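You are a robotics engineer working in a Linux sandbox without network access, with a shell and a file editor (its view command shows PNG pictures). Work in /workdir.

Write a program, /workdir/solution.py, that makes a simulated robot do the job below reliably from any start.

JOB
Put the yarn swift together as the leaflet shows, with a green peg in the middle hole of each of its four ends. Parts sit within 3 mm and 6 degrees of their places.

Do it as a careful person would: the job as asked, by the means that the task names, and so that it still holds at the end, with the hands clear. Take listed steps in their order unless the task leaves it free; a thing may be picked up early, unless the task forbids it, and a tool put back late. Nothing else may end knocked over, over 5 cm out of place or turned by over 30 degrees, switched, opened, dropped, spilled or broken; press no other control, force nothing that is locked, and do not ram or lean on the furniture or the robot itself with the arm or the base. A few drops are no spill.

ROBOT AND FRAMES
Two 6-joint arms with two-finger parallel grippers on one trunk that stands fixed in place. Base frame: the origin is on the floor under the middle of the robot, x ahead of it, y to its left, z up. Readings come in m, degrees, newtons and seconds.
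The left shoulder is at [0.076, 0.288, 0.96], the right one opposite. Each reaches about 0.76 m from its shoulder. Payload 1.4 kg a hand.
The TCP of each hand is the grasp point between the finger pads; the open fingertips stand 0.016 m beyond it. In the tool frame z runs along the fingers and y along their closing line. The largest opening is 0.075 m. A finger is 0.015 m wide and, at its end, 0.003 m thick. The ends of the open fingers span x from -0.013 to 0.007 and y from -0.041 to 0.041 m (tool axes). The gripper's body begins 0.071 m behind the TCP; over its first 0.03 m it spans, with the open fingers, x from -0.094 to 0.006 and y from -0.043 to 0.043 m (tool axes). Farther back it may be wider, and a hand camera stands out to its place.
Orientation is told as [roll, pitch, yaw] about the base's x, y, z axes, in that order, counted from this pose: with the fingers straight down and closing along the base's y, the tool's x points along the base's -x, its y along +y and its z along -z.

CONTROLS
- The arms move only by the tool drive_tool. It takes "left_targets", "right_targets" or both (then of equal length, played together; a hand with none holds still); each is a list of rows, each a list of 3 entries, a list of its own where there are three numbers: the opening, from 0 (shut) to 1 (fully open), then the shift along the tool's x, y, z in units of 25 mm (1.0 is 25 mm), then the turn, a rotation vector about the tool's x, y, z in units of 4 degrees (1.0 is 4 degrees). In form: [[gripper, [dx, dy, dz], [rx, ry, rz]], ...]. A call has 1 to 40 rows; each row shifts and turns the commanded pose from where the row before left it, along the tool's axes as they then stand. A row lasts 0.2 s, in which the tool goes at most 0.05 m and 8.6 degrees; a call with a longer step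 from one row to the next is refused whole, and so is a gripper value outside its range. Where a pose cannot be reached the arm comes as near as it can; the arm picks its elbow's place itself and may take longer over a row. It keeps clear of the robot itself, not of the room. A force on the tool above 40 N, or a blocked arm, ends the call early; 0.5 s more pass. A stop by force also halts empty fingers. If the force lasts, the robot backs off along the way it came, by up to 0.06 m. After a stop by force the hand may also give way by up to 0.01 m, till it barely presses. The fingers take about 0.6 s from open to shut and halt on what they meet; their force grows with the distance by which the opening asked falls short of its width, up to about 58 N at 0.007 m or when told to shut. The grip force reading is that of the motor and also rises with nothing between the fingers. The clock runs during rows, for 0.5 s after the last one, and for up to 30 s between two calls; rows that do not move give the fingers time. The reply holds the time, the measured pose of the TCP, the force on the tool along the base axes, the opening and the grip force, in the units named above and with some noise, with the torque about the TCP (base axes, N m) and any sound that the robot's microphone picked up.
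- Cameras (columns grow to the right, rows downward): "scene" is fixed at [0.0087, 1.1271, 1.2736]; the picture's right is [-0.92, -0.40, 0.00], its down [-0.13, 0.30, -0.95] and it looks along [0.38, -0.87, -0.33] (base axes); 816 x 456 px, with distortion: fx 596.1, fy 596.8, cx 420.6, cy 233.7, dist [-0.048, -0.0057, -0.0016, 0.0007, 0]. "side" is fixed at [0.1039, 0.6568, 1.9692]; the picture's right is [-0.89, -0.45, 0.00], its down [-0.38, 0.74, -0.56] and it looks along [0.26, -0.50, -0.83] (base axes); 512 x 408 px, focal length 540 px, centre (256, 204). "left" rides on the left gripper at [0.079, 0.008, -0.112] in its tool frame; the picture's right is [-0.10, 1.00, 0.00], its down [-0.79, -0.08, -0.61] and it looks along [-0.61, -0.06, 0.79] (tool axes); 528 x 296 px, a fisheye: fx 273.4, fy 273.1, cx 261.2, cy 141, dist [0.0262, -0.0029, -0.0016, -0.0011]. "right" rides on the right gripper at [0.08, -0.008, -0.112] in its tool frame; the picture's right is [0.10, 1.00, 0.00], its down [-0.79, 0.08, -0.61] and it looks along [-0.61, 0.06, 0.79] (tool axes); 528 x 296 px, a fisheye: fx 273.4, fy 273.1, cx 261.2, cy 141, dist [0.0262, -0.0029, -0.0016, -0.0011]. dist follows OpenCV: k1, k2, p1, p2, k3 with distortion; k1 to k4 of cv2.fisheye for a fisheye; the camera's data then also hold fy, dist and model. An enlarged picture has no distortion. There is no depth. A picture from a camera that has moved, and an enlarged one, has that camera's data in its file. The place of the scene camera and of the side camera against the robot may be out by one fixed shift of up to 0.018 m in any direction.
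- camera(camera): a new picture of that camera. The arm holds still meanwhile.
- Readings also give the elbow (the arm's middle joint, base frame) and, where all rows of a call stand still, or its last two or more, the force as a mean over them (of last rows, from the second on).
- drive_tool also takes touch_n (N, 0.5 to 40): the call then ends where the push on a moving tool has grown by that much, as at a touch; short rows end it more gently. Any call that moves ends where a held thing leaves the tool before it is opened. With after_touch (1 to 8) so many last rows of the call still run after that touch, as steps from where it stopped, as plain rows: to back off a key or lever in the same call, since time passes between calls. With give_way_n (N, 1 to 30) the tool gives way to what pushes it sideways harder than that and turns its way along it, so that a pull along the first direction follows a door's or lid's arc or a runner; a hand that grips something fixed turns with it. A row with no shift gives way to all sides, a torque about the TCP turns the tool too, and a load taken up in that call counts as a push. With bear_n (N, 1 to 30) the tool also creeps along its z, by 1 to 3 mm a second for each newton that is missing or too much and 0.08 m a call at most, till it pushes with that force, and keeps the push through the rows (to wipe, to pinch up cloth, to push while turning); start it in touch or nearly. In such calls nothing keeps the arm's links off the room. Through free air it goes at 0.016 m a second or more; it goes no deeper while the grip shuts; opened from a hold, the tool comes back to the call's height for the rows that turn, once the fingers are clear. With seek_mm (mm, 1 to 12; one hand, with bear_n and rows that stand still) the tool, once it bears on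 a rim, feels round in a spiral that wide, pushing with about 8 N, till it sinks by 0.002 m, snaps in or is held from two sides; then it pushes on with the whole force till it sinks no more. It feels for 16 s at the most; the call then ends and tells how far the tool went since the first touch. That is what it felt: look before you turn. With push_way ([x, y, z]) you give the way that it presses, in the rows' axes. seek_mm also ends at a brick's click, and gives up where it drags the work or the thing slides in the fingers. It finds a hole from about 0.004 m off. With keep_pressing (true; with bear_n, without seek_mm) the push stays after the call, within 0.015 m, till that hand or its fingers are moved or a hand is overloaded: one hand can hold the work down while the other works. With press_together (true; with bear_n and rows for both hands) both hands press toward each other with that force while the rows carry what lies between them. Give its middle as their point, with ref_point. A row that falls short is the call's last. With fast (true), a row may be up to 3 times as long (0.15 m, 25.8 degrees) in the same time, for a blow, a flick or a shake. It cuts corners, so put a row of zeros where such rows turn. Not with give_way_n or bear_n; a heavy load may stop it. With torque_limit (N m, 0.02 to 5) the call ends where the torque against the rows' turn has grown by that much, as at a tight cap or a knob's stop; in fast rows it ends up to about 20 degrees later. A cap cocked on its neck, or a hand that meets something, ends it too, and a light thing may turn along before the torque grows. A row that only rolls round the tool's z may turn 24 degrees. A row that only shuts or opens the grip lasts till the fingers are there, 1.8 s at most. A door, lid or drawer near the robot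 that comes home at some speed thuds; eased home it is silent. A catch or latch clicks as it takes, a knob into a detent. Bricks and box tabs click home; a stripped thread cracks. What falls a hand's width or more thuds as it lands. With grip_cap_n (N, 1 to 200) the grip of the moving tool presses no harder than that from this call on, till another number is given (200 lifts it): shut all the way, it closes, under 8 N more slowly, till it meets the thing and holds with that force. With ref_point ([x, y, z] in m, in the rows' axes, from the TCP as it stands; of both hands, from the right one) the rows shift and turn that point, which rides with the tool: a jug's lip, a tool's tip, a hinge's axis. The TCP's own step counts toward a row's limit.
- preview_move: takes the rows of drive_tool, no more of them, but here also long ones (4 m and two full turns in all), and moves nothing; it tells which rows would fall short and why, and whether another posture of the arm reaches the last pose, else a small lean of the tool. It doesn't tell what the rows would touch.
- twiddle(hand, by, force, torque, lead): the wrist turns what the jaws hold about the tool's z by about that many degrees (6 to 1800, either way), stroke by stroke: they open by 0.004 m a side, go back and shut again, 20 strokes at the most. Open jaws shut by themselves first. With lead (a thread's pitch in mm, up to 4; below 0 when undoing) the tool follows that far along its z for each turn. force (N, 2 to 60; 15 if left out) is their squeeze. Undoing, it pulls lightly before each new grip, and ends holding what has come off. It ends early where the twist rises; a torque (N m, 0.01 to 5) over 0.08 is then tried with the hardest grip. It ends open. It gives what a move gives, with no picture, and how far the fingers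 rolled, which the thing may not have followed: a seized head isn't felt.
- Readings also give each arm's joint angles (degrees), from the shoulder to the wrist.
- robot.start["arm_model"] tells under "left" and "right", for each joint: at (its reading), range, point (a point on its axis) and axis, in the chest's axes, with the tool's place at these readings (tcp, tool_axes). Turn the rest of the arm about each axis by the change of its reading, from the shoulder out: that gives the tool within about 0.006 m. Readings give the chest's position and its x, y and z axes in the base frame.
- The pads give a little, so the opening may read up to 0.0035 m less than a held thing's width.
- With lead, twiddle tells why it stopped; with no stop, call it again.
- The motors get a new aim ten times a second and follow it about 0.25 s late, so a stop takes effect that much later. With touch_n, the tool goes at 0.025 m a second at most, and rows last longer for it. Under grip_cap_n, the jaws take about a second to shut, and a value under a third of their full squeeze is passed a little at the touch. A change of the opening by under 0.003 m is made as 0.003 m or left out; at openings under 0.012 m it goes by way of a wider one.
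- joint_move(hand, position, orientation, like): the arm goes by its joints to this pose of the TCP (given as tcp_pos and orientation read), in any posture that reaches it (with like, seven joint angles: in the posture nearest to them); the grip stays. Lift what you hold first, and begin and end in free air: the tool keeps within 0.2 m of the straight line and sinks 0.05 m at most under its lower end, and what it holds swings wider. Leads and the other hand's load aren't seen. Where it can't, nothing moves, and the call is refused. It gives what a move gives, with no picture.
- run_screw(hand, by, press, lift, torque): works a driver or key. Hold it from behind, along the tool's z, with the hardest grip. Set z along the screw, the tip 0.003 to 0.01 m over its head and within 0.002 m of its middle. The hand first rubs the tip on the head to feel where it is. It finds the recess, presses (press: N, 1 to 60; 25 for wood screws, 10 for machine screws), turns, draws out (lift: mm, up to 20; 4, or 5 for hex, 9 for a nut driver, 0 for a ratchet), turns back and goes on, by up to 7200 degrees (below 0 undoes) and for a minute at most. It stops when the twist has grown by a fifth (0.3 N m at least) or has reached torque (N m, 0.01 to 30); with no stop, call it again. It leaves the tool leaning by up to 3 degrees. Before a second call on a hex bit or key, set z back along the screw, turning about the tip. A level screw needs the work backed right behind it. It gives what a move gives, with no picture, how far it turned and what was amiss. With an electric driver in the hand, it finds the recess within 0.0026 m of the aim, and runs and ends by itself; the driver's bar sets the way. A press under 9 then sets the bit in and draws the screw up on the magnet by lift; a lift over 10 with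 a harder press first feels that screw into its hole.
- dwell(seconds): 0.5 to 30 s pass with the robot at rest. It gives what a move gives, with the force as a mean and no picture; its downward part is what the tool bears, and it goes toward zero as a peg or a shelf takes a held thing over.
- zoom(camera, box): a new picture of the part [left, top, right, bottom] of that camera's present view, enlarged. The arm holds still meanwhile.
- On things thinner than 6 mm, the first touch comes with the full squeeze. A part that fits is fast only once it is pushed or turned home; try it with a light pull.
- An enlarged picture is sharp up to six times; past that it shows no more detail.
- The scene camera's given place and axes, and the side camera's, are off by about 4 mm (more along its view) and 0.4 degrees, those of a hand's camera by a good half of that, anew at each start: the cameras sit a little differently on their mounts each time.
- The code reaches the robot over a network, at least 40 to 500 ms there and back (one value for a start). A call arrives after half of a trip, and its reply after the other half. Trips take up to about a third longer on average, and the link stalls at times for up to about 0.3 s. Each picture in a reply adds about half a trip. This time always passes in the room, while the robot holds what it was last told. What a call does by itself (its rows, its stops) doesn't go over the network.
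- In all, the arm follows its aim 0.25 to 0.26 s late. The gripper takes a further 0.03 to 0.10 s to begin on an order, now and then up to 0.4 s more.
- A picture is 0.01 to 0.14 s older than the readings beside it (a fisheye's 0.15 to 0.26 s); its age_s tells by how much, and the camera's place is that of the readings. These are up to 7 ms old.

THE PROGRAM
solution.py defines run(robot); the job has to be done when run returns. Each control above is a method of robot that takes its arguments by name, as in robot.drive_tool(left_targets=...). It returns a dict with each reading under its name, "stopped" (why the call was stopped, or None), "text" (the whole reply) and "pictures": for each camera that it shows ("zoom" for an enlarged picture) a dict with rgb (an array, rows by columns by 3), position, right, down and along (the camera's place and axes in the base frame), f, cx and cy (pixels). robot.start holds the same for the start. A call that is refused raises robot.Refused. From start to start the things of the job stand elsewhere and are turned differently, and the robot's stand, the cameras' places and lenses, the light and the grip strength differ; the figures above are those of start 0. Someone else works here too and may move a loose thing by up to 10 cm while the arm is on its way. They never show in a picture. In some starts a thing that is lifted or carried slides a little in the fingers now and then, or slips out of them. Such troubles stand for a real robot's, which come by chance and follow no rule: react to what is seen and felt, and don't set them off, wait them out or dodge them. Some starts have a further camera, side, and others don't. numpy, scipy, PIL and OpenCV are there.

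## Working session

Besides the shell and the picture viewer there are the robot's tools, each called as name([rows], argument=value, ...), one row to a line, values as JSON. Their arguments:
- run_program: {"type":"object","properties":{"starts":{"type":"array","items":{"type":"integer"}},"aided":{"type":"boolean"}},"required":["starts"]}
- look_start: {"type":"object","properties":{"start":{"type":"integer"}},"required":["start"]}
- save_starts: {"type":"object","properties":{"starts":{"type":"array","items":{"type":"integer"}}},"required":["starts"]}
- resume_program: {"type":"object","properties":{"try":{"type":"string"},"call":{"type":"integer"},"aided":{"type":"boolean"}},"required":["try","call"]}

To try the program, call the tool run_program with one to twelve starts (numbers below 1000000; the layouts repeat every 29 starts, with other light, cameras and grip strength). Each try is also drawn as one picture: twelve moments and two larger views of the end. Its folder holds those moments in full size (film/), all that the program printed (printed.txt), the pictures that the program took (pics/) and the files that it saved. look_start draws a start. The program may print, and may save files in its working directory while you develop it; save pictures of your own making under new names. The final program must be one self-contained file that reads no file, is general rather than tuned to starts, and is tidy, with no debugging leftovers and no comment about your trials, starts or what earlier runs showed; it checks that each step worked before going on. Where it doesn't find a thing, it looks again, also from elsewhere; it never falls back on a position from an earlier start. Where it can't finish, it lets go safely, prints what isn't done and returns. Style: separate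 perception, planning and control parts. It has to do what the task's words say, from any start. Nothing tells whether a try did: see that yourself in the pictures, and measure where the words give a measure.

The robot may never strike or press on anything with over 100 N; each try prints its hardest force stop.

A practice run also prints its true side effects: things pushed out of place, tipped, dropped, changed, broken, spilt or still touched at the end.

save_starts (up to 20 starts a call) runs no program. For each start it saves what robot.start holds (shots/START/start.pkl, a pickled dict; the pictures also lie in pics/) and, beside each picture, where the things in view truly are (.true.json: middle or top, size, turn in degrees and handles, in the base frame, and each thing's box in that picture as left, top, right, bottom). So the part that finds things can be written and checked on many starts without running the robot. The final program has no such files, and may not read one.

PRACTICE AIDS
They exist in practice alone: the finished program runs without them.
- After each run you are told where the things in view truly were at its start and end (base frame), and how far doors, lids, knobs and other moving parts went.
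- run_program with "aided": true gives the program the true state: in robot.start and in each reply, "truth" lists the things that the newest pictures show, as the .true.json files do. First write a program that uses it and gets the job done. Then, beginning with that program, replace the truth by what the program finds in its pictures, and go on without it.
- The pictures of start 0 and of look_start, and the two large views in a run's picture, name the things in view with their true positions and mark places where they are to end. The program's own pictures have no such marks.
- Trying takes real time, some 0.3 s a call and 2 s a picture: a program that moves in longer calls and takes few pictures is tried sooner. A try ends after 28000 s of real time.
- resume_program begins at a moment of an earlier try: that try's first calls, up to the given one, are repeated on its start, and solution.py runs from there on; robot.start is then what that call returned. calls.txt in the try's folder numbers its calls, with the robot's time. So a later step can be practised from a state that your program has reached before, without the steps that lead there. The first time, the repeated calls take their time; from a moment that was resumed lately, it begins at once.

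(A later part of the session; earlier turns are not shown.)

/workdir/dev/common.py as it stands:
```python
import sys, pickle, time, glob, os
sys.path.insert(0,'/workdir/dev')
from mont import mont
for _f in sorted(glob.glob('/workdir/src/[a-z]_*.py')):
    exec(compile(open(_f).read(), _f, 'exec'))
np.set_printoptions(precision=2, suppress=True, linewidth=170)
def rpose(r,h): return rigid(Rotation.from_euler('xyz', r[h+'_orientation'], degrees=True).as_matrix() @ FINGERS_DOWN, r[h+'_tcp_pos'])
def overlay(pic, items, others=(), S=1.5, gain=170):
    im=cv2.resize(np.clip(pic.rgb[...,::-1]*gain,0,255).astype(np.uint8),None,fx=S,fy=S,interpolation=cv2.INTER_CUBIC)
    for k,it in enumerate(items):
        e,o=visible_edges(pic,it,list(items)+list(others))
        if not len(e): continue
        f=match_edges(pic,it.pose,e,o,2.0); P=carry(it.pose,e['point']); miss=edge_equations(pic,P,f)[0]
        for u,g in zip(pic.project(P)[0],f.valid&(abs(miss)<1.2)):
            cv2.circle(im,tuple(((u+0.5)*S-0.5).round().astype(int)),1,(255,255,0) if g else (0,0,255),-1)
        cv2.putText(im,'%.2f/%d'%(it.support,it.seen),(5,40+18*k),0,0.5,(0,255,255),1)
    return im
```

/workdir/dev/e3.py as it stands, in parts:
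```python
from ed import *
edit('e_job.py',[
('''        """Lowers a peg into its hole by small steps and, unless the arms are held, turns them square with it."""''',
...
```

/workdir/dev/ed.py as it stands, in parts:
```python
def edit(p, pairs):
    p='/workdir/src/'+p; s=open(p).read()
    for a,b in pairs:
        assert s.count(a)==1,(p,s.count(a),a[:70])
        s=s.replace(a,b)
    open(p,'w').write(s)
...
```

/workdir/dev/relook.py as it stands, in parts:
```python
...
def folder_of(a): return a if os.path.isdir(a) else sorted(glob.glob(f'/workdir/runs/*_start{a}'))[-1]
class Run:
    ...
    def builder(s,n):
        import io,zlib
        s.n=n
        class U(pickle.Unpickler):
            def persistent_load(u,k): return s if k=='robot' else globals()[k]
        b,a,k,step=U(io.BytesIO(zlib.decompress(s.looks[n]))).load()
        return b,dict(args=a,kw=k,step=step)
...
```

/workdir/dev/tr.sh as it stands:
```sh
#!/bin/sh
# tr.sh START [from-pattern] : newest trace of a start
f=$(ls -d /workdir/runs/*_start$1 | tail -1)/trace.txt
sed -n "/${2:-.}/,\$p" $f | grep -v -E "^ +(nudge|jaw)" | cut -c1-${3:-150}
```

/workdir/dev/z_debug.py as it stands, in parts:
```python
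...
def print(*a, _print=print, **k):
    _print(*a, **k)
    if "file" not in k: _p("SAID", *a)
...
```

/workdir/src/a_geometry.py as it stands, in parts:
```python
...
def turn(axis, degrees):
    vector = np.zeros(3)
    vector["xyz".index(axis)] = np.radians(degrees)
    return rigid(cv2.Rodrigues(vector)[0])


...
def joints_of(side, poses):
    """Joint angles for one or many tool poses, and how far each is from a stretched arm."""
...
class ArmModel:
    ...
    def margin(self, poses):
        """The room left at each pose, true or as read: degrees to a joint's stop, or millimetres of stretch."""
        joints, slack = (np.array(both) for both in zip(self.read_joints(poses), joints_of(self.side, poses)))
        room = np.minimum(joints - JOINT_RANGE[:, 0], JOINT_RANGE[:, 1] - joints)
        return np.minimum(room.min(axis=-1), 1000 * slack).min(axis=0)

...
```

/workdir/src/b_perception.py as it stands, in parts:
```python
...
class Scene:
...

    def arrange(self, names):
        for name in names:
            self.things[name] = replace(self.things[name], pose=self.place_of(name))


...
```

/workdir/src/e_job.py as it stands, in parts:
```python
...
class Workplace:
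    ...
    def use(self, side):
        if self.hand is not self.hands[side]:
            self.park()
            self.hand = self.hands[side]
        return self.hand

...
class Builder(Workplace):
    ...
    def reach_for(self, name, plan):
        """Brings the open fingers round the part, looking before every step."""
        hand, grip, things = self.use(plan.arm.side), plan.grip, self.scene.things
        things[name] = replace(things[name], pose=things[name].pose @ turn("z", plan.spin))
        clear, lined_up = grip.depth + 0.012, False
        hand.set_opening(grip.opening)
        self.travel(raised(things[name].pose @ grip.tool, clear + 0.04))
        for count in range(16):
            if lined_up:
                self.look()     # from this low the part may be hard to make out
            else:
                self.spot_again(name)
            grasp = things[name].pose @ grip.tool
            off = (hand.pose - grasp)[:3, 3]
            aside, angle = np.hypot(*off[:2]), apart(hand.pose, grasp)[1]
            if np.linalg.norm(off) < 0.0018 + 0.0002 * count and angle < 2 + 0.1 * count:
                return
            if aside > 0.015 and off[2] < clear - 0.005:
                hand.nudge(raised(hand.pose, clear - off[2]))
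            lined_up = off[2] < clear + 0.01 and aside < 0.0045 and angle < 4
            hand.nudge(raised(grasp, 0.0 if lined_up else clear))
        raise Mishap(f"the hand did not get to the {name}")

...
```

```bash
cd /workdir; dev/tr.sh 29 "STEP first" 170 | grep -v -E "^ +\[" | sed -n 7,40p; sed -n 140,260p src/a_geometry.py
```

```text
  #247 r p199 p299 W[-1 -4] h9.7 m[68.1 -383.1] l0.4 t0.0 above10.6
   > steady fourth peg Transfer(arm=<<run_path>.ArmModel object at 0x7f597b263230>, grip=Grip(tool=array([[-0.74314483,  0.        ,  0.66913061,  0.        ],
  #250 l p399 p499 lo99 up97 ba90 W[-0 -3]
  #252 l p497 ft99 lo84 up99 W[-0 -3]
  #254 l p496 W[4 -4]
  #256 l p497 ft99 lo99 up99 W[0 -2]
  #258 l p497 ft99 lo98 up98 W[-1 -4]
  #261 r p199 lo99 W[-0 -3] h116.5 m[-3.8 -4.2] l0.7 t0.0 above116.5
  #263 r p196 lo99 W[-1 -3] h51.5 m[3.1 2.2] l0.6 t0.0 above51.5
  #265 r p186 lo99 W[-0 -4] h22.5 m[-0.8 0.7] l0.3 t0.0 above22.8
  #267 r p190 lo99 W[0 -4] h21.4 m[0.1 0.7] l0.3 t0.0 above21.6
   > dive [0.0 0.0]
  #269 r p195 lo97 W[-0 -4] h13.8 m[-0.1 0.0] l0.2 t0.0 above13.9
  #271 r p195 lo98 W[0 -4] h8.6 m[-0.2 -0.1] l0.2 t0.0 above8.9
   > sink
    press 4
  #274 r p195 lo99 W[-1 -3] h-0.1 m[0.5 0.1] l0.5 t0.0 above-0.5
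   > let_go
  #280 r p198 lo99 W[-0 -3] h-0.8 m[0.7 -0.1] l0.3 t0.0
STEP second peg #280 seat [0.451 -0.134 0.788] yaw 90 errors [-0.1 0.3 0.2 1.8 0.5 -1.6][11 -1 0] [0.1 0.4 -0.3 -2.1 -0.3 2.0][-8 -2 2]
TAKE second peg #280 t=427.3 right tilt 20 x0 spins 345 285 cost 1 at [0.419 -0.428 0.764]
  #283 r p294 W[-2 -5] grasp[-0.3 0.7 103.6][0.4 0.0 0.2]
  #285 r p291 W[-2 -5] grasp[0.4 -1.3 62.4][0.1 -0.3 -0.2]
  #287 r p296 W[-1 -4] grasp[0.0 -2.2 0.8][-0.4 -0.4 -0.1]
  #290 r p295 W[-2 -5] h12.7 m[30.3 -295.8] l0.8 t0.0 above12.7
   > steady third peg Transfer(arm=<<run_path>.ArmModel object at 0x7f597b263230>, grip=Grip(tool=array([[-0.93969262,  0.        ,  0.34202014,  0.        ],
  #293 l p199 p399 p499 ft88 lo99 up99 ba89 W[-1 -2]
  #295 l p399 up99 W[0 -1]
   !! 296 left hand out of reach, approached as far as the arm can: row 1 (row 1: joint 6 at its end (1 is at the shoulder); short by 0.004 m and 4.0 degrees)
  #297 l p399 up99 W[-0 -1]
   !! 298 left hand out of reach, approached as far as the arm can: row 1 (row 1: joint 6 at its end (1 is at the shoulder); short by 0.003 m and 2.0 degrees)
  #299 l p399 up99 W[0 -0]
   !! 300 left hand out of reach, approached as far as the arm can: row 1 (row 1: joint 6 at its end (1 is at the shoulder); short by 0.003 m and 1.0 degrees)
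  #301 l p399 up99 W[-1 -2]
    hand = poses[..., :3, :3] @ FINGERS_DOWN
    wrist = poses[..., :3, 3] - hand @ TCP_FROM_WRIST - ARM_ROOT[side]
    swing = np.arctan2(wrist[..., 1], wrist[..., 0])
    c, s = np.cos(swing), np.sin(swing)
    outward = c[..., None] * hand[..., 0, :] + s[..., None] * hand[..., 1, :]
    across = c[..., None] * hand[..., 1, :] - s[..., None] * hand[..., 0, :]
    slope = np.arctan2(outward[..., 2], hand[..., 2, 2])
    roll = np.arcsin(np.clip(-across[..., 2], -1, 1))
    spin = np.arctan2(across[..., 0], across[..., 1])
    out = np.hypot(wrist[..., 0], wrist[..., 1]) - SHOULDER_OUT + WRIST_DROP * np.sin(slope)
    up = wrist[..., 2] + WRIST_DROP * np.cos(slope)
    span, forearm = np.hypot(out, up), np.hypot(*FOREARM)
    bend = np.arccos(np.clip((span**2 - UPPER_ARM**2 - forearm**2) / (2 * UPPER_ARM * forearm), -1, 1))
    shoulder = np.arctan2(out, up) - np.arctan2(forearm * np.sin(bend), UPPER_ARM + forearm * np.cos(bend))
    elbow = bend + np.arctan2(FOREARM[1], FOREARM[0])
    joints = np.stack([swing, shoulder, elbow, np.pi + slope - shoulder - elbow, roll, spin], axis=-1)
    return np.degrees(joints), UPPER_ARM + forearm - span


# Balls that enclose the forearm, the wrist and the hand, in their frames: x, y, z and radius in millimetres.
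ARM_BALLS = [[(0, 0, 60, 88), (90, 0, 65, 50), (165, 0, 68, 42), (250, 0, 60, 52)],
             [(0, 0, 14, 40), (73, 0, 9, 42)],
             [(-44, 0, -140, 40), (-70, 40, -85, 35), (-70, -40, -85, 35), (-5, 0, -15, 45), (75, 0, -115, 25)]]


def arm_balls(side, poses):
    """Centres and radii of balls that enclose an arm with its tool at each of these poses."""
    return np.concatenate([np.c_[carry(link, balls[:, :3]), balls[:, 3]]
                           for joints in joints_of(side, poses)[0]
                           for link, balls in zip(links(side, joints), (np.array(part) / 1000 for part in ARM_BALLS))])


def balls_gap(first, second):
    return (cdist(first[:, :3], second[:, :3]) - first[:, 3:] - second[:, 3]).min()


class ArmModel:
    """An arm's kinematics and its errors (degrees and millimetres), as far as its camera has revealed them.

    Joint offsets and shifts of tool and base last; a small sway of the tool comes and goes with the posture.
    """
    OFFSETS, TOOL, BASE, SWAY = slice(0, 6), slice(6, 9), slice(9, 12), slice(12, 18)

    def __init__(self, side):
        self.side, self.errors = side, np.zeros(18)

    def _parts(self, errors):
        sway = twist(errors[self.SWAY] * spread(1, 1, 1, 1))
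        return errors[self.OFFSETS], shift(*errors[self.TOOL] / 1000), sway[:3, :3], sway[:3, 3] + errors[self.BASE] / 1000

    def true_pose(self, read, change=0.0):
        offsets, tool, rotation, displacement = self._parts(self.errors + change)
        pose = forward(self.side, joints_of(self.side, read)[0] + offsets) @ tool
        return rigid(rotation @ pose[:3, :3], pose[:3, 3] + displacement)

    def read_joints(self, poses):
        offsets, tool, rotation, displacement = self._parts(self.errors)
        poses = np.array(poses)
        poses[..., :3, :3], poses[..., :3, 3] = rotation.T @ poses[..., :3, :3], poses[..., :3, 3] - displacement
        joints, slack = joints_of(self.side, poses @ inverse(tool))
        return joints - offsets, slack

    def read_pose(self, pose):
        return forward(self.side, self.read_joints(pose)[0])

    def joint_errors(self, read):
        """By how much the true joint angles differ from their readings at this pose."""
        return joints_of(self.side, self.true_pose(read))[0] - joints_of(self.side, read)[0]

    def margin(self, poses):
        """The room left at each pose, true or as read: degrees to a joint's stop, or millimetres of stretch."""
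        joints, slack = (np.array(both) for both in zip(self.read_joints(poses), joints_of(self.side, poses)))
        room = np.minimum(joints - JOINT_RANGE[:, 0], JOINT_RANGE[:, 1] - joints)
        return np.minimum(room.min(axis=-1), 1000 * slack).min(axis=0)

    def sensitivity(self, read):
        """How the tool's true pose changes with each of the errors."""
        pose, steps = self.true_pose(read), np.eye(len(self.errors))
        return np.array([sway_between(pose, self.true_pose(read, 0.01 * step)) / 0.01 for step in steps]).T


# A finger's cross-sections along the tool's z: (z, rear x, front x, thickness).
FINGER_SECTIONS = [(0.016, -0.013, 0.005, 0.003), (0.0, -0.022, 0.006, 0.007),
                   (-0.02, -0.036, 0.006, 0.014), (-0.058, -0.08, 0.006, 0.029),
                   (-0.075, -0.094, 0.006, 0.029)]
PALM = ((-0.094, -0.048, -0.2), (0.006, 0.048, -0.064))


def corners(low, high):
    return np.array(list(itertools.product(*zip(low, high))), float)


def gripper_hulls(opening):
    """Convex pieces of the gripper in the tool frame, each as its corner points."""
    hulls = [corners(*PALM)]
    for sign in (-1, 1):
        rings = [[(x, sign * (opening / 2 + y), z) for x in (rear, front) for y in (0, thick)]
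                 for z, rear, front, thick in FINGER_SECTIONS]
        hulls += [np.array(a + b) for a, b in zip(rings, rings[1:])]
    return hulls


def gripper_points(opening):
    """Points on the fingers, and on the palm, wrist and camera, in the tool frame."""
    z, rear, front, thick = np.array(FINGER_SECTIONS[::-1]).T
    fingers = [(x, sign * (opening / 2 + y), height)
               for height in np.arange(0.016, -0.07, -0.006) for sign in (-1, 1)
               for x in np.linspace(np.interp(height, z, rear), np.interp(height, z, front), 5)
               for y in (0, np.interp(height, z, thick))]
    palm = itertools.product(np.linspace(-0.094, 0.006, 7), np.linspace(-0.048, 0.048, 7),
                             np.linspace(-0.27, -0.064, 10))
    camera = itertools.product(np.linspace(0.02, 0.096, 6), (-0.022, 0, 0.022), (-0.128, -0.112, -0.096))
    return np.array(fingers), np.array(list(palm) + list(camera))


# ======================================================================================
# The parts
# ======================================================================================

TABLE = 0.74
BAR_WIDTH, BAR_HEIGHT, NOTCH_WIDTH, NOTCH_BEVEL = 0.034, 0.018, 0.0346, 0.0015
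```

```bash
cd /workdir; python3 - <<'E'
import sys; sys.path.insert(0,'dev')
from ed import *
edit('e_job.py',[("""        hand, grip, things = self.use(plan.arm.side), plan.grip, self.scene.things
        things[name] = replace(things[name], pose=things[name].pose @ turn("z", plan.spin))
        clear, lined_up""","""        hand, grip, things = self.use(plan.arm.side), plan.grip, self.scene.things
        self.scene.reorient(name, plan.spin)
        clear, lined_up""")])
edit('b_perception.py',[("""    def arrange(self, names):""","""    def reorient(self, name, spin):
        \"\"\"Turns a part's frame about its axis, by an angle that leaves the part looking the same.\"\"\"
        self.things[name] = replace(self.things[name], pose=self.things[name].pose @ turn("z", spin))
        if name in self.built:
            self.built[name] = self.built[name] @ turn("z", spin)

    def arrange(self, names):""")])
E
cat dev/ed.py; dev/tr.sh 31 "STEP cross" 170 | grep -v -E "^ +\[" | head -90
```

```text
def edit(p, pairs):
    p='/workdir/src/'+p; s=open(p).read()
    for a,b in pairs:
        assert s.count(a)==1,(p,s.count(a),a[:70])
        s=s.replace(a,b)
    open(p,'w').write(s)
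def between(p,start,end,new):
    p='/workdir/src/'+p; s=open(p).read(); a=s.index(start); b=s.index(end,a) if end else len(s)
    open(p,'w').write(s[:a]+new+s[b:])
STEP cross foot #31 seat [0.451 0.060 0.749] yaw 90 errors [-0.5 0.0 -0.5 2.8 2.3 -1.3][9 -2 -3] [0.1 0.2 -0.0 -7.2 -0.1 -1.8][-26 -5 5]
TAKE cross foot #31 t=58.5 left tilt 15 x-48 spins 0 180 cost 2 at [0.492 0.342 0.763]
  #34 l ft99 lo98 up99 W[3 5] grasp[-4.2 0.0 70.1][0.4 -0.5 0.2]
  #36 l ft99 lo98 up99 W[3 4] grasp[0.7 1.3 27.3][-0.1 0.1 -0.0]
  #38 l ft99 lo99 up99 W[3 4] grasp[-0.4 0.9 -0.3][-0.2 0.3 0.1]
  #41 l ft99 lo98 up99 W[4 4] h47.2 m[42.6 280.1] l1.2 t89.1
  #43 l ft99 ba93 W[4 -1] h75.0 m[-5.9 -36.3] l0.6 t0.1
  #45 l p199 ft97 ba99 W[4 1] h62.6 m[2.7 -1.5] l0.5 t0.0
  #47 l p196 ft98 ba99 W[5 0] h55.8 m[-0.5 -0.7] l0.1 t0.1
  #49 l p199 ft97 ba99 W[5 0] h54.6 m[1.1 0.4] l0.1 t0.1
  #51 l p199 ft95 ba99 W[5 1] h54.6 m[-0.1 -0.4] l0.1 t0.3
   > dive [0.0 0.0]
  #53 l p199 ft93 ba99 W[5 1] h48.9 m[0.3 0.9] l0.4 t0.0
  #55 l p199 ft92 ba99 W[4 -0] h48.5 m[0.0 0.9] l0.5 t0.2
  #57 l p199 ft92 ba99 W[4 -1] h48.6 m[-0.0 0.8] l0.7 t0.4
    stir 2.5
  #60 l p199 ft90 ba99 W[5 -0] h44.8 m[-0.9 0.3] l0.6 t0.1
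   > sink
  #62 l ft92 ba99 W[5 -0] h23.2 m[-0.2 -0.3] l0.5 t0.0
  #64 l ft91 ba96 W[5 -1] h2.0 m[0.1 -0.0] l0.4 t0.0
   > let_go
  #67 l p199 ft99 ba89 W[5 -1] h-0.0 m[0.1 -0.1] l0.9 t0.3
STEP disc #67 seat [0.448 0.059 0.764] yaw -0 errors [-0.5 0.0 -0.1 2.4 2.3 -1.5][12 -2 -0] [0.1 0.1 -0.0 -7.1 -0.1 -1.9][-26 -5 5]
TAKE disc #67 t=107.0 right tilt 22 x-6 spins 0 45 cost 29 at [0.573 -0.181 0.752]
  #71 r p399 p491 di99 W[6 -1] grasp[-4.2 -3.6 65.3][-0.0 -0.3 0.3]
  #73 r p398 p496 di99 W[6 -1] grasp[-0.4 -1.5 22.2][0.1 0.2 -0.0]
  #75 r p399 p497 di99 W[6 -1] grasp[0.4 -0.4 0.1][0.1 0.5 0.0]
  #78 r p398 p499 di97 W[6 0] h19.7 m[129.6 -235.8] l0.7 t0.0
  #81 r di93 W[2 1] h70.2 m[3.1 39.2] l3.0 t0.0 hand[0.9 0.1 1.6][1.6 -2.6 -0.0]
  #82 r di93 W[2 1] h69.6 m[4.0 39.3] l3.5 t0.0 hand[1.7 0.2 1.1][1.9 -2.9 -0.0]
SAID Trying again: the swift is not where it was.
   > recover
   > search_swift
  #85 r di97 W[4 -4] h268.5 m[-170.5 0.6] l6.1 t0.0 hand[2.0 0.1 0.9][1.8 -2.9 -0.0]
  #86 r ft96 ba95 di97 W[6 1] h268.2 m[-183.7 -27.6] l5.9 t0.0 hand[2.2 0.1 0.7][1.8 -3.0 -0.0] SWIFT[0.441 0.091]y-13
  #88 r ft97 ba88 di99 W[7 2] h65.5 m[-10.0 -42.4] l0.5 t0.0 hand[2.4 0.1 0.6][1.8 -3.0 -0.0]
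  #90 r ft99 ba61 di99 W[20 20] h47.9 m[-25.3 -10.6] l0.2 t0.0 hand[2.5 0.1 0.5][1.8 -3.1 -0.0]
  #92 r di97 W[15 16] h56.0 m[-21.9 -5.1] l1.3 t0.0 hand[2.7 0.1 0.4][1.8 -3.5 -0.0]
  #93 r ft99 ba96 di99 W[17 17] h46.8 m[-13.8 -3.7] l1.1 t0.0 hand[2.8 0.1 0.3][1.7 -3.5 -0.0]
  #95 r ft99 ba94 di99 W[18 16] h49.6 m[-3.4 0.6] l1.6 t0.0 hand[2.9 0.1 0.2][1.8 -3.5 -0.0]
  #97 r di99 W[15 12] h31.4 m[-17.2 -2.7] l2.0 t0.0 hand[3.0 0.1 0.2][1.7 -3.6 -0.1]
  #98 r ft98 ba99 di97 W[26 24] h42.4 m[-17.2 -2.8] l0.9 t0.0 hand[3.1 0.1 0.1][1.7 -3.9 -0.1]
  #100 r ft99 ba95 di99 W[28 26] h51.6 m[-29.3 -6.3] l0.5 t0.0 hand[3.1 0.1 0.1][1.7 -4.0 -0.1]
  #102 r ft98 ba95 di97 W[29 27] h39.2 m[-32.1 -8.4] l0.7 t0.0 hand[3.2 0.1 0.1][1.7 -4.1 -0.1]
  #104 r ft99 ba97 di99 W[27 27] h51.9 m[-25.7 -6.9] l0.5 t0.0 hand[3.2 0.1 0.0][1.7 -4.0 -0.1]
  #106 r ft98 ba97 di99 W[24 25] h46.4 m[-23.8 -6.1] l0.3 t0.0 hand[3.3 0.1 0.0][1.7 -4.0 -0.1]
  #108 r di99 W[25 24] h64.6 m[-19.9 -4.7] l1.6 t0.0 hand[3.3 0.1 0.0][1.7 -4.0 -0.1]
  #109 r ft99 ba93 di99 W[18 18] h63.7 m[-9.9 -1.4] l1.4 t0.0 hand[3.3 0.1 0.0][1.8 -4.1 -0.1]
  #111 r ft93 ba96 di99 h41.8 m[-18.3 -2.6] l1.3 t0.0 hand[3.4 0.1 -0.0][1.6 -4.8 -0.1]
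  #113 r ft99 ba97 di94 W[27 25] h41.2 m[-36.3 -8.4] l1.3 t0.0 hand[3.4 0.1 0.0][1.7 -4.9 -0.1]
  #115 r di99 W[28 26] h62.7 m[-22.5 -5.0] l2.6 t0.0 hand[3.5 0.1 -0.0][1.7 -4.9 -0.1]
  #116 r di99 W[31 29] h75.7 m[-16.4 -3.4] l5.7 t0.0 hand[3.6 0.1 -0.0][1.7 -6.1 -0.1]
SAID Trying again: the swift is not where it was.
   > recover
   > search_swift
  #119 r ft90 ba98 di99 W[7 2] h269.7 m[-145.0 2.3] l9.4 t0.0 hand[3.6 0.2 -0.0][1.6 -6.0 -0.1]
  #122 r ft91 ba98 di99 W[28 23] h50.7 m[-43.9 -46.6] l1.0 t0.0 hand[3.6 0.1 -0.1][1.5 -6.0 -0.1]
  #124 r di92 W[19 19] h58.2 m[-40.3 -10.2] l1.5 t0.0 hand[3.6 0.1 -0.1][1.5 -6.1 -0.1]
  #125 r ft97 ba96 di99 W[12 13] h58.4 m[-20.6 -8.4] l0.6 t0.0 hand[3.6 0.1 -0.1][1.6 -6.0 -0.1]
  #127 r di99 W[1 -0] h35.0 m[-26.6 -6.3] l1.6 t0.0 hand[3.6 0.1 -0.1][1.6 -6.0 -0.1]
  #128 r di99 W[12 12] h34.7 m[-26.2 -6.2] l1.4 t0.0 hand[3.6 0.1 -0.1][1.6 -6.1 -0.1]
SAID Trying again: the swift is not where it was.
   > recover
   > search_swift
  #131 r ft65 ba76 di97 W[21 16] h262.6 m[-183.9 4.3] l8.0 t0.0 hand[3.7 0.2 -0.1][1.6 -6.1 -0.1]
  #134 r ft98 ba66 di96 W[22 19] h60.1 m[-13.9 -59.9] l0.8 t0.0 hand[3.7 0.2 -0.1][1.6 -6.2 -0.1]
  #136 r ft97 ba71 di99 W[21 19] h41.7 m[-24.3 -47.2] l1.1 t0.0 hand[3.7 0.2 -0.1][1.7 -6.2 -0.1]
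  #138 r di99 W[24 20] h52.1 m[-22.4 -38.4] l1.2 t0.0 hand[3.7 0.2 -0.1][1.6 -6.1 -0.1]
  #139 r di99 W[14 10] h51.3 m[-23.8 -39.8] l0.7 t0.0 hand[3.7 0.2 -0.1][1.6 -6.1 -0.1]
SAID Trying again: the swift is not where it was.
   > recover
   > search_swift
  #142 r ft94 ba97 di96 W[6 2] h273.0 m[-149.8 2.8] l10.2 t0.0 hand[3.7 0.2 -0.1][1.5 -6.1 -0.1]
  #145 r ft87 ba96 di94 W[8 4] h51.8 m[-41.0 -44.3] l1.2 t0.0 hand[3.7 0.1 -0.1][1.4 -6.0 -0.1]
  #147 r di96 W[20 21] h66.1 m[-27.5 -6.8] l3.1 t0.0 hand[3.6 0.1 -0.1][1.5 -6.1 -0.1]
  #148 r di97 W[11 12] h61.3 m[-31.6 -7.6] l1.9 t0.0 hand[3.6 0.1 -0.0][1.5 -6.1 -0.1]
SAID Trying again: the swift is not where it was.
   > recover
   > search_swift
  #152 r ft91 ba92 di99 W[5 -1] h267.7 m[-155.3 0.9] l8.4 t0.0 hand[3.6 0.1 -0.1][1.5 -6.0 -0.1]
  #155 r ft94 ba94 di96 W[7 1] h49.9 m[-44.6 -46.0] l1.4 t0.0 hand[3.7 0.1 -0.1][1.4 -6.1 -0.1]
  #157 r ft96 di99 W[7 1] h54.0 m[-40.6 -13.2] l0.5 t0.0 hand[3.7 0.1 -0.1][1.5 -6.0 -0.1]
  #159 r ft89 ba64 di94 W[7 1] h43.5 m[-47.9 -11.1] l0.3 t0.0 hand[3.6 0.1 -0.1][1.5 -6.0 -0.1]
  #161 r ft89 di96 W[9 4] h44.7 m[-38.6 -9.0] l0.8 t0.0 hand[3.6 0.1 -0.1][1.5 -6.0 -0.1]
  #163 r di99 W[9 1] h63.5 m[-27.5 -5.9] l2.3 t0.0 hand[3.6 0.1 -0.1][1.6 -6.0 -0.1]
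  #164 r ft98 ba96 di99 W[7 1] h64.4 m[-22.2 -3.4] l2.5 t0.0 hand[3.6 0.1 -0.1][1.4 -6.0 -0.1]
  #166 r ft99 ba96 di97 W[8 3] h33.3 m[-51.1 -10.1] l1.4 t0.0 hand[3.6 0.1 -0.1][1.5 -6.1 -0.1]
  #168 r ft99 ba96 di99 W[8 2] h47.6 m[-35.1 -6.5] l0.6 t0.0 hand[3.6 0.1 -0.1][1.5 -6.0 -0.1]
  #170 r ft98 ba95 di96 W[9 3] h46.8 m[-40.0 -10.0] l0.1 t0.0 hand[3.6 0.1 -0.1][1.5 -6.0 -0.1]
  #172 r ft99 ba95 di99 W[8 2] h47.6 m[-29.0 -6.0] l0.2 t0.0 hand[3.6 0.1 -0.1][1.5 -6.0 -0.1]
```

```bash
cd /workdir; sed -n '/TAKE disc/,$p' runs/040_start31/trace.txt | head -50 | cut -c1-190; sed -n 1,25p runs/040_start31/trace.txt | cut -c1-200; cat dev/relook.py | head -70
```

```text
TAKE disc #67 t=107.0 right tilt 22 x-6 spins 0 45 cost 29 at [0.573 -0.181 0.752]
     jaw 66 -> 66.0
  #71 r p399 p491 di99 W[6 -1] grasp[-4.2 -3.6 65.3][-0.0 -0.3 0.3]
     nudge err[-0.7 -0.9 -1.0] lag[0.7 -0.2 0.2] F[-1 -0 1] w66.0
  #73 r p398 p496 di99 W[6 -1] grasp[-0.4 -1.5 22.2][0.1 0.2 -0.0]
     nudge err[0.0 -0.1 -0.2] lag[0.5 0.1 0.3] F[1 -1 -0] w66.0
  #75 r p399 p497 di99 W[6 -1] grasp[0.4 -0.4 0.1][0.1 0.5 0.0]
     jaw 0 -> 46.3
  #78 r p398 p499 di97 W[6 0] h19.7 m[129.6 -235.8] l0.7 t0.0
  #81 r di93 W[2 1] h70.2 m[3.1 39.2] l3.0 t0.0 hand[0.9 0.1 1.6][1.6 -2.6 -0.0]
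  #82 r di93 W[2 1] h69.6 m[4.0 39.3] l3.5 t0.0 hand[1.7 0.2 1.1][1.9 -2.9 -0.0]
SAID Trying again: the swift is not where it was.
   > recover
   > search_swift
  #85 r di97 W[4 -4] h268.5 m[-170.5 0.6] l6.1 t0.0 hand[2.0 0.1 0.9][1.8 -2.9 -0.0]
  #86 r ft96 ba95 di97 W[6 1] h268.2 m[-183.7 -27.6] l5.9 t0.0 hand[2.2 0.1 0.7][1.8 -3.0 -0.0] SWIFT[0.441 0.091]y-13
  #88 r ft97 ba88 di99 W[7 2] h65.5 m[-10.0 -42.4] l0.5 t0.0 hand[2.4 0.1 0.6][1.8 -3.0 -0.0]
     nudge err[-3.9 -5.8 -2.9] lag[1.9 0.0 1.8] F[-3 -3 -0] w45.5
  #90 r ft99 ba61 di99 W[20 20] h47.9 m[-25.3 -10.6] l0.2 t0.0 hand[2.5 0.1 0.5][1.8 -3.1 -0.0]
     nudge err[-13.9 -14.3 6.3] lag[1.0 1.3 3.5] F[-2 -2 1] w45.5
  #92 r di97 W[15 16] h56.0 m[-21.9 -5.1] l1.3 t0.0 hand[2.7 0.1 0.4][1.8 -3.5 -0.0]
  #93 r ft99 ba96 di99 W[17 17] h46.8 m[-13.8 -3.7] l1.1 t0.0 hand[2.8 0.1 0.3][1.7 -3.5 -0.0]
     nudge err[-2.1 -2.5 1.5] lag[4.1 4.7 6.3] F[-1 -2 0] w45.5
  #95 r ft99 ba94 di99 W[18 16] h49.6 m[-3.4 0.6] l1.6 t0.0 hand[2.9 0.1 0.2][1.8 -3.5 -0.0]
     nudge err[-14.0 -12.6 -15.5] lag[-0.6 0.3 2.3] F[3 1 -2] w45.5
  #97 r di99 W[15 12] h31.4 m[-17.2 -2.7] l2.0 t0.0 hand[3.0 0.1 0.2][1.7 -3.6 -0.1]
  #98 r ft98 ba99 di97 W[26 24] h42.4 m[-17.2 -2.8] l0.9 t0.0 hand[3.1 0.1 0.1][1.7 -3.9 -0.1]
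     nudge err[-18.9 -18.7 1.8] lag[-2.2 -2.9 5.1] F[1 1 -0] w45.5
  #100 r ft99 ba95 di99 W[28 26] h51.6 m[-29.3 -6.3] l0.5 t0.0 hand[3.1 0.1 0.1][1.7 -4.0 -0.1]
     nudge err[-18.6 -19.9 -10.1] lag[1.1 -0.1 -1.4] F[0 1 -1] w45.5
  #102 r ft98 ba95 di97 W[29 27] h39.2 m[-32.1 -8.4] l0.7 t0.0 hand[3.2 0.1 0.1][1.7 -4.1 -0.1]
     nudge err[-21.6 -20.8 -2.7] lag[2.2 2.5 6.6] F[1 0 -1] w45.5
  #104 r ft99 ba97 di99 W[27 27] h51.9 m[-25.7 -6.9] l0.5 t0.0 hand[3.2 0.1 0.0][1.7 -4.0 -0.1]
     nudge err[-19.6 -20.2 -8.7] lag[1.6 1.2 4.0] F[1 2 -0] w45.5
  #106 r ft98 ba97 di99 W[24 25] h46.4 m[-23.8 -6.1] l0.3 t0.0 hand[3.3 0.1 0.0][1.7 -4.0 -0.1]
     nudge err[-13.7 -14.1 11.0] lag[2.2 2.5 7.9] F[-2 -2 0] w45.5
  #108 r di99 W[25 24] h64.6 m[-19.9 -4.7] l1.6 t0.0 hand[3.3 0.1 0.0][1.7 -4.0 -0.1]
  #109 r ft99 ba93 di99 W[18 18] h63.7 m[-9.9 -1.4] l1.4 t0.0 hand[3.3 0.1 0.0][1.8 -4.1 -0.1]
     nudge err[-7.3 -6.3 -8.0] lag[-1.5 -1.2 -9.0] F[0 1 3] w45.5
  #111 r ft93 ba96 di99 h41.8 m[-18.3 -2.6] l1.3 t0.0 hand[3.4 0.1 -0.0][1.6 -4.8 -0.1]
     nudge err[-22.7 -22.3 -9.0] lag[-2.7 -3.1 -3.2] F[1 0 -1] w45.5
  #113 r ft99 ba97 di94 W[27 25] h41.2 m[-36.3 -8.4] l1.3 t0.0 hand[3.4 0.1 0.0][1.7 -4.9 -0.1]
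     nudge err[-17.4 -17.1 6.5] lag[2.1 1.3 0.2] F[-2 -0 0] w45.5
  #115 r di99 W[28 26] h62.7 m[-22.5 -5.0] l2.6 t0.0 hand[3.5 0.1 -0.0][1.7 -4.9 -0.1]
  #116 r di99 W[31 29] h75.7 m[-16.4 -3.4] l5.7 t0.0 hand[3.6 0.1 -0.0][1.7 -6.1 -0.1]
SAID Trying again: the swift is not where it was.
   > recover
   > search_swift
  #119 r ft90 ba98 di99 W[7 2] h269.7 m[-145.0 2.3] l9.4 t0.0 hand[3.6 0.2 -0.0][1.6 -6.0 -0.1]
  #122 r ft91 ba98 di99 W[28 23] h50.7 m[-43.9 -46.6] l1.0 t0.0 hand[3.6 0.1 -0.1][1.5 -6.0 -0.1]
   > survey
  #3 r B199 p199 p299 p395 p494 W[-3 3]
      B1[0.498 -0.189 0.746]y0l0.3 p1[0.398 -0.128 0.764]y0l0.3 p2[0.398 -0.228 0.764]y0l0.4 p3[0.498 -0.128 0.764]y0l0.5 p4[0.498 -0.227 0.764]y0l0.6
  #6 l B294 ft99 lo90 up99 W[9 -6]
      B2[0.499 0.410 0.746]y-0l0.1 ft[0.499 0.331 0.763]y-0l0.1 lo[0.499 0.411 0.763]y-0l0.1 up[0.500 0.491 0.763]y-0l0.1
  #9 r p199 p297 p399 p499 ba93 di99 W[-0 0]
      ba[0.542 0.053 0.749]y13l0.1 di[0.570 -0.180 0.752]y-1l0.1
  #12 l p199 ft60 ba98 W[5 -6]
STEP base #12 seat [0.450 0.060 0.749] yaw 0 errors [-0.2 -0.0 -0.0 2.2 1.7 -2.3][9 0 -1] [0.1 0.0 -0.2 -6.8 -0.5 -2.5][-28 -5 3]
TAKE base #12 t=31.8 left tilt 25 x-48 spins 0 0 cost 3 at [0.546 0.046 0.748]
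     jaw 52 -> 52.0
  #15 l ba97 W[4 -0] grasp[-3.8 -10.4 67.4][0.0 -0.5 -0.2]
     nudge err[-0.6 -0.2 -0.1] lag[0.4 -0.0 -0.2] F[-0 0 -0] w52.0
  #17 l ba98 W[4 1] grasp[-2.1 -0.6 25.8][-0.1 0.3 -0.0]
     nudge err[1.1 0.2 1.4] lag[1.7 0.3 0.7] F[0 -0 -0] w52.0
  #19 l ba99 W[4 1] grasp[0.5 0.0 0.9][0.1 0.1 0.0]
     jaw 0 -> 33.8
  #22 l ba98 W[4 1] h30.3 m[86.4 -24.4] l1.2 t13.0
   > set_down [450.0 60.0 749.0]
  #24 l ba99 W[4 -2] h22.8 m[-6.0 4.2] l1.6 t0.2
     nudge err[-0.4 0.4 -1.2] lag[5.9 -2.5 4.5] F[-1 0 -0] w33.8
  #26 l ba98 W[4 -2] h2.4 m[-0.7 0.5] l0.3 t0.0
     nudge err[1.8 -0.6 1.9] lag[6.6 -2.9 6.1] F[-0 -0 -0] w33.8
  #28 l ba98 W[4 -1] h-0.2 m[1.5 -0.3] l0.2 t0.0
   > let_go
"""relook.py RUN call[:fit] ... : repeats these looks with the present source from the recorded state; overlays them"""
from common import *
def folder_of(a): return a if os.path.isdir(a) else sorted(glob.glob(f'/workdir/runs/*_start{a}'))[-1]
class Run:
    def __init__(s,folder):
        s.folder=folder; D=pickle.load(open(folder+'/rec.pkl','rb')); s.start,s.calls,s.looks=D['start'],D['calls'],D['looks']
        files=sorted(glob.glob(folder+'/pics/*_zoom.png'),key=lambda f:int(os.path.basename(f).split('_')[0]))
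        s.files=dict(zip([n+1 for n,c in enumerate(s.calls) if c[0]=='zoom'][::-1],files[::-1]))
    def zoom(s,**k):
        r=dict(s.calls[s.n-1][2]); r['pictures']={'zoom':dict(r['pictures']['zoom'],rgb=cv2.imread(s.files[s.n])[...,::-1])}; return r
    def builder(s,n):
        import io,zlib
        s.n=n
        class U(pickle.Unpickler):
            def persistent_load(u,k): return s if k=='robot' else globals()[k]
        b,a,k,step=U(io.BytesIO(zlib.decompress(s.looks[n]))).load()
        return b,dict(args=a,kw=k,step=step)
    def look(s,n,**over):
        """(builder, seen, fits, picture)"""
        b,L=s.builder(n); G=fit.__globals__; inner=G['fit']; fits=[]; pics=[]
        def spy(picture,items,others=()):
            r=inner(picture,items,others); fits.append((picture,items,others,r)); return r
        G['fit']=spy; take=b.hand.picture; b.hand.picture=lambda *a:(pics.append(take(*a)),pics[0])[1]
        try: seen=b.look(*L['args'],**{**L['kw'],**over})
        finally: G['fit']=inner
        return b,seen,fits,pics[0].moved(b.hand.pose@inverse(pics[0].tool))
    def truth(s,n): return s.calls[n-1][2].get('truth') or []
if __name__=='__main__':
    ims=[]; R=None
    for a in sys.argv[1:]:
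        if a.startswith('s') or a.startswith('runs'): R=Run(folder_of(a[1:] if a[0]=='s' else a)); continue
        n=int(a.split(':')[0]); b,seen,fits,q=R.look(n)
        print(n,sorted(seen),len(fits),' | '.join(' '.join('%.2f/%d'%(i.support,i.seen) for i in f[3][1]) for f in fits[-6:]))
        if ':' in a:
            p,items,others,(q,res)=fits[int(a.split(':')[1])]; im=overlay(q,res,others,S=1)
        else: im=overlay(q,[b.scene.things[k] for k in seen],[v for k,v in b.scene.things.items() if k not in seen and v.shape is not BOARD],S=1)
        cv2.putText(im,a,(5,18),0,0.6,(0,255,0),2); ims.append(im)
    mont(ims,'/workdir/dev/m1.png',min(3,len(ims)))
```

```bash
cd /workdir/dev; cat > t60.py <<'E'
from relook import *
R=Run(folder_of(sys.argv[1])); side=sys.argv[2]
for n in range(int(sys.argv[3]),int(sys.argv[4])):
    name,kw,r=R.calls[n-1]
    if name=='zoom' and n in R.looks:
        b,L=R.builder(n); h=b.hands[side]; arm=h.arm
        print(n,'   true joints',np.round(joints_of(side,h.pose)[0],1),'slack %.0f/%.0f'%(1000*joints_of(side,h.pose)[1],1000*joints_of(side,h.read)[1]),'margin %.0f'%arm.margin(h.pose),'err',np.round(arm.errors[:6],1),np.round(arm.errors[9:],1))
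    elif name=='drive_tool':
        print(n,len(kw.get(side+'_targets',[])),np.round(r[side+'_joint angles'],1),np.round(np.array(r[side+'_tcp_pos'])*1000,1),r[side+'_orientation'],r[side+'_force'])
E
python3 t60.py 31 right 76 112
```

```text
76 4 [13.9 66.4  0.  52.6 46.5 95.8 12.7] [ 570.5 -181.3  756.2] [-2.4, -15.5, 0.8] [-0.2, -0.2, 0.7]
77 7 [13.8 64.   0.  49.4 53.  95.8 12.7] [ 567.6 -182.6  789.5] [-2.6, -14.6, 0.7] [0.7, 0.4, -0.2]
78    true joints [ 13.9  55.1  65.5  39.   -5.9 -14.3] slack 52/25 margin 26 err [-0.1  0.4  0.5 -7.8  0.1 -1.5] [-25.8  -4.6   8.4  -1.7  -2.    1.8  -0.2   0.2   0.1]
79 40 [32.8 52.6  0.  49.1 64.2 93.   4.8] [481.  -34.3 886.1] [-1.8, -14.4, 27.9] [-3.3, -2.5, -1.5]
80 18 [45.3 59.2  0.  47.6 58.  90.3 -1.1] [426.6  67.6 837.9] [-0.6, -15.2, 46.5] [-1.3, -1.1, -0.8]
81    true joints [47.2 51.5 61.2 45.5 -0.9 -2.1] slack 44/23 margin 23 err [-0.1  0.4  0.4 -7.8  0.1 -1.5] [-25.9  -4.5   8.3  -2.5  -1.3   1.   -0.2   0.2   0. ]
82    true joints [47.1 51.7 60.8 45.5 -0.8 -2.1] slack 43/22 margin 23 err [-0.1  0.4  0.4 -7.8  0.1 -1.5] [-25.9  -4.5   8.3  -1.4  -0.7   0.6  -0.1   0.1   0. ]
83 9 [45.2 62.2  0.  32.4 71.6 90.3 -1.3] [425.6  65.4 879.4] [-0.6, -13.7, 46.5] [5.0, 5.2, -0.2]
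84 26 [40.3  9.7  0.  81.2 71.2 89.1 -3.9] [ 321.5  -78.8 1034.5] [-0.3, -18.0, 44.3] [-0.8, 0.2, -0.3]
85    true joints [42.9  5.  85.4 64.8 -0.1 -0.1] slack 98/87 margin 17 err [-0.1  0.4  0.4 -7.8  0.1 -1.5] [-25.9  -4.5   8.3  -1.3  -0.7   0.6  -0.1   0.1   0. ]
86    true joints [42.8  5.1 85.4 64.6 -0.  -0. ] slack 98/87 margin 17 err [-0.1  0.4  0.4 -7.8  0.1 -1.5] [-25.9  -4.5   8.3  -0.5  -0.2   0.2  -0.    0.    0. ]
87 27 [41.  67.3  0.  31.3 69.7 94.5  6.7] [457.9  35.8 840.5] [-3.1, -12.1, 34.2] [2.3, 2.7, 0.0]
88    true joints [42.6 57.8 49.  55.  -5.  -9.7] slack 24/6 margin 6 err [-0.1  0.5  0.5 -7.8  0.1 -1.4] [-25.7  -3.4   9.2   0.1   0.2   0.2  -0.2   0.1   0. ]
89 18 [45.  73.2  0.  22.8 72.  95.8 10.9] [440.7  69.4 826.1] [-3.4, -12.9, 33.9] [-2.6, -3.2, -0.2]
90    true joints [ 46.8  59.5  49.7  52.6  -6.6 -13.8] slack 25/2 margin 2 err [-0.1  0.7  0.4 -8.   0.1 -1.4] [-25.8  -4.1  10.5  -3.6  -4.7  -1.7  -0.6   0.1   0.2]
91 6 [45.6 74.6  0.  17.6 73.9 96.2 10.9] [442.9  77.1 837.4] [-3.4, -14.9, 34.4] [-1.9, -2.3, 1.2]
92    true joints [ 47.4  60.2  46.5  53.6  -7.  -13.8] slack 21/1 margin 1 err [-0.1  0.8  0.4 -8.   0.1 -1.4] [-25.8  -4.1  10.5  -2.9  -3.8  -4.6  -1.    0.4   0.2]
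93    true joints [ 47.3  60.7  46.3  54.3  -6.8 -13.8] slack 21/0 margin 1 err [-0.1  0.8  0.4 -8.   0.1 -1.4] [-25.8  -4.1  10.5  -2.6  -3.4  -4.1  -0.9   0.4   0.1]
94 3 [45.5 75.6  0.  18.  73.1 95.7 11. ] [442.8  77.6 826.5] [-3.0, -14.2, 34.2] [-1.3, -1.8, 0.0]
95    true joints [ 47.2  67.5  34.4  59.   -6.4 -13.6] slack 8/0 margin 0 err [-0.1  0.7  0.5 -8.1  0.1 -1.4] [-25.7  -4.   10.5   6.    5.1  -2.9  -0.9   0.4   0.4]
96 3 [45.4 77.4  0.  17.7 75.8 95.6 11.2] [432.3  66.6 811.6] [-3.8, -10.0, 34.1] [2.7, 1.4, -1.7]
97    true joints [ 47.2  69.3  34.8  61.3  -6.4 -14.1] slack 9/0 margin 0 err [-0.1  0.8  0.5 -8.1  0.1 -1.4] [-25.5  -3.9  10.6   5.8   4.9  -5.1  -1.1   0.5   0.2]
98    true joints [ 47.1  68.6  36.   60.   -6.2 -14. ] slack 10/0 margin 0 err [-0.1  0.8  0.5 -8.1  0.1 -1.4] [-25.5  -3.9  10.6   5.4   4.6  -4.7  -1.    0.4   0.2]
99 5 [45.3 74.   0.  19.8 75.1 95.5 11.1] [435.1  68.5 831.9] [-3.3, -11.8, 34.0] [1.0, 1.2, -0.2]
100    true joints [ 47.1  66.6  35.5  61.6  -6.2 -14. ] slack 9/0 margin 1 err [-0.1  0.8  0.5 -8.1  0.1 -1.4] [-25.5  -3.9  10.7   5.1   4.3  -4.7  -1.1   0.6   0.2]
101 4 [45.3 73.7  0.  22.3 72.6 95.7 11.1] [437.8  69.9 824. ] [-3.3, -12.3, 34.0] [0.0, 0.6, -0.6]
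102    true joints [ 47.   66.2  38.2  58.6  -6.3 -13.9] slack 12/1 margin 2 err [-0.1  0.8  0.5 -8.1  0.1 -1.4] [-25.6  -4.   10.8   4.5   3.9  -5.4  -1.    0.5   0.2]
103 6 [45.4 74.1  0.  19.7 74.6 95.6 11.1] [436.8  70.9 832.1] [-3.2, -12.5, 34.1] [0.6, 0.1, -0.6]
104    true joints [ 47.1  65.4  38.   59.4  -6.2 -13.9] slack 11/1 margin 1 err [-0.1  0.8  0.6 -8.2  0.1 -1.4] [-25.5  -4.1  11.4   4.    3.4  -5.9  -0.9   0.5   0.2]
105 4 [45.5 75.6  0.  18.  75.5 95.7 11.1] [435.5  70.3 825.9] [-3.5, -11.8, 34.2] [0.9, 2.2, -0.5]
106    true joints [ 47.2  66.5  37.2  59.7  -6.3 -13.9] slack 11/0 margin 0 err [-0.1  0.8  0.7 -8.3  0.1 -1.3] [-25.3  -4.1  11.9   4.9   3.7  -5.4  -0.9   0.4   0.2]
107 4 [45.5 73.7  0.  18.  75.6 95.8 11.2] [437.6  72.9 842.3] [-3.2, -13.5, 34.1] [-2.1, -2.0, 0.5]
108    true joints [ 47.2  64.7  36.5  60.1  -6.4 -13.9] slack 10/0 margin 0 err [-0.1  0.8  0.7 -8.3  0.1 -1.4] [-25.2  -4.   11.4   5.6   4.5  -3.3  -0.6   0.3   0.2]
109    true joints [ 47.1  64.3  37.3  59.8  -6.2 -13.9] slack 11/1 margin 1 err [-0.1  0.8  0.7 -8.3  0.1 -1.4] [-25.2  -4.   11.4   5.4   4.2  -3.2  -0.6   0.3   0.2]
110 9 [45.4 76.7  0.  17.  74.3 95.3 10.8] [439.2  74.6 820.9] [-3.0, -12.8, 34.3] [0.5, 0.9, 3.1]
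111    true joints [ 47.2  68.4  34.8  59.5  -6.2 -13.7] slack 9/0 margin 0 err [-0.1  0.8  0.6 -8.2  0.1 -1.4] [-25.1  -4.   11.4   5.2   4.2  -6.6  -1.3   0.6   0.2]
```

```bash
cd /workdir; dev/tr.sh 39 "." 190 | head -60; ls runs/040_start39
```

```text
   > survey
  #3 r B196 ba93 p199 p299 p399 p485 di99 W[-7 2]
      B1[0.410 -0.405 0.745]y4l0.4 ba[0.351 -0.060 0.749]y81l0.4 p1[0.419 -0.441 0.763]y-0l0.7 p2[0.412 -0.344 0.764]y0l0.1 p3[0.321 -0.449 0.763]y0l0.5 p4[0.314 -0.351 0.763]y0l0.4 di[0.533
  #6 l B299 ft99 lo98 up99 W[2 -9]
      B2[0.388 0.220 0.746]y-2l0.1 ft[0.386 0.140 0.763]y-2l0.0 lo[0.389 0.220 0.763]y-2l0.0 up[0.391 0.300 0.763]y-2l0.0
  #9 r ba97 di99 ft95 W[-0 -2]
  #12 l ba94 ft97 lo99 up99 W[2 -1]
STEP base #12 seat [0.350 -0.063 0.749] yaw 82 errors [-0.2 -0.1 -0.1 1.3 2.3 0.2][4 -2 1] [-0.0 0.1 0.0 -1.8 -0.9 2.6][-6 4 1]
STEP cross foot #12 seat [0.350 -0.063 0.749] yaw 172 errors [-0.2 -0.1 -0.1 1.3 2.3 0.2][4 -2 1] [-0.0 0.1 0.0 -1.8 -0.9 2.6][-6 4 1]
TAKE cross foot #12 t=32.4 left tilt 15 x-48 spins 0 180 cost 2 at [0.390 0.148 0.763]
  #15 l ba99 ft99 lo98 up99 W[2 0] grasp[-2.5 -3.5 68.7][-0.1 0.0 -0.7]
  #17 l ba99 ft98 lo99 up99 W[2 0] grasp[-1.0 1.4 24.8][-0.2 0.0 0.3]
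  #19 l ba99 ft98 lo97 up98 W[2 -0] grasp[1.2 1.2 0.2][0.1 -0.1 0.1]
  #22 l ba99 ft97 lo98 up99 W[2 -0] h48.7 m[37.3 213.8] l1.0 t8.4
  #24 l ba81 ft97 W[1 -1] h74.4 m[-5.7 42.3] l0.7 t0.3
  #26 l ba99 ft95 W[1 -2] h61.2 m[2.3 2.2] l0.3 t0.1
  #28 l ba99 ft96 W[1 -2] h54.7 m[0.1 -0.3] l0.2 t0.1
   > dive [0.0 0.0]
  #30 l ba99 ft97 W[0 -3] h47.0 m[-0.1 0.1] l0.6 t0.1
  #32 l ba99 ft82 W[1 -2] h38.1 m[0.1 -0.3] l0.6 t0.3
   > sink
  #34 l ba99 ft91 W[1 -2] h16.2 m[0.1 0.2] l0.4 t0.1
    press 4
  #37 l ba96 ft96 W[1 -2] h0.3 m[-0.3 -0.2] l0.1 t0.1
   > let_go
  #40 l ba92 ft99 h0.1 m[-0.1 -0.2] l0.1 t0.1
STEP disc #40 seat [0.350 -0.065 0.764] yaw 82 errors [-0.4 0.3 -0.1 0.9 2.7 0.4][5 -1 3] [-0.0 0.1 0.1 -2.0 -0.8 2.8][-5 3 2]
SAID Not finished: the disc is out of reach.
END real 128s cpu 25s calls 41
calls.txt
film
film.png
pics
printed.txt
rec.pkl
solution.py
trace.txt
```

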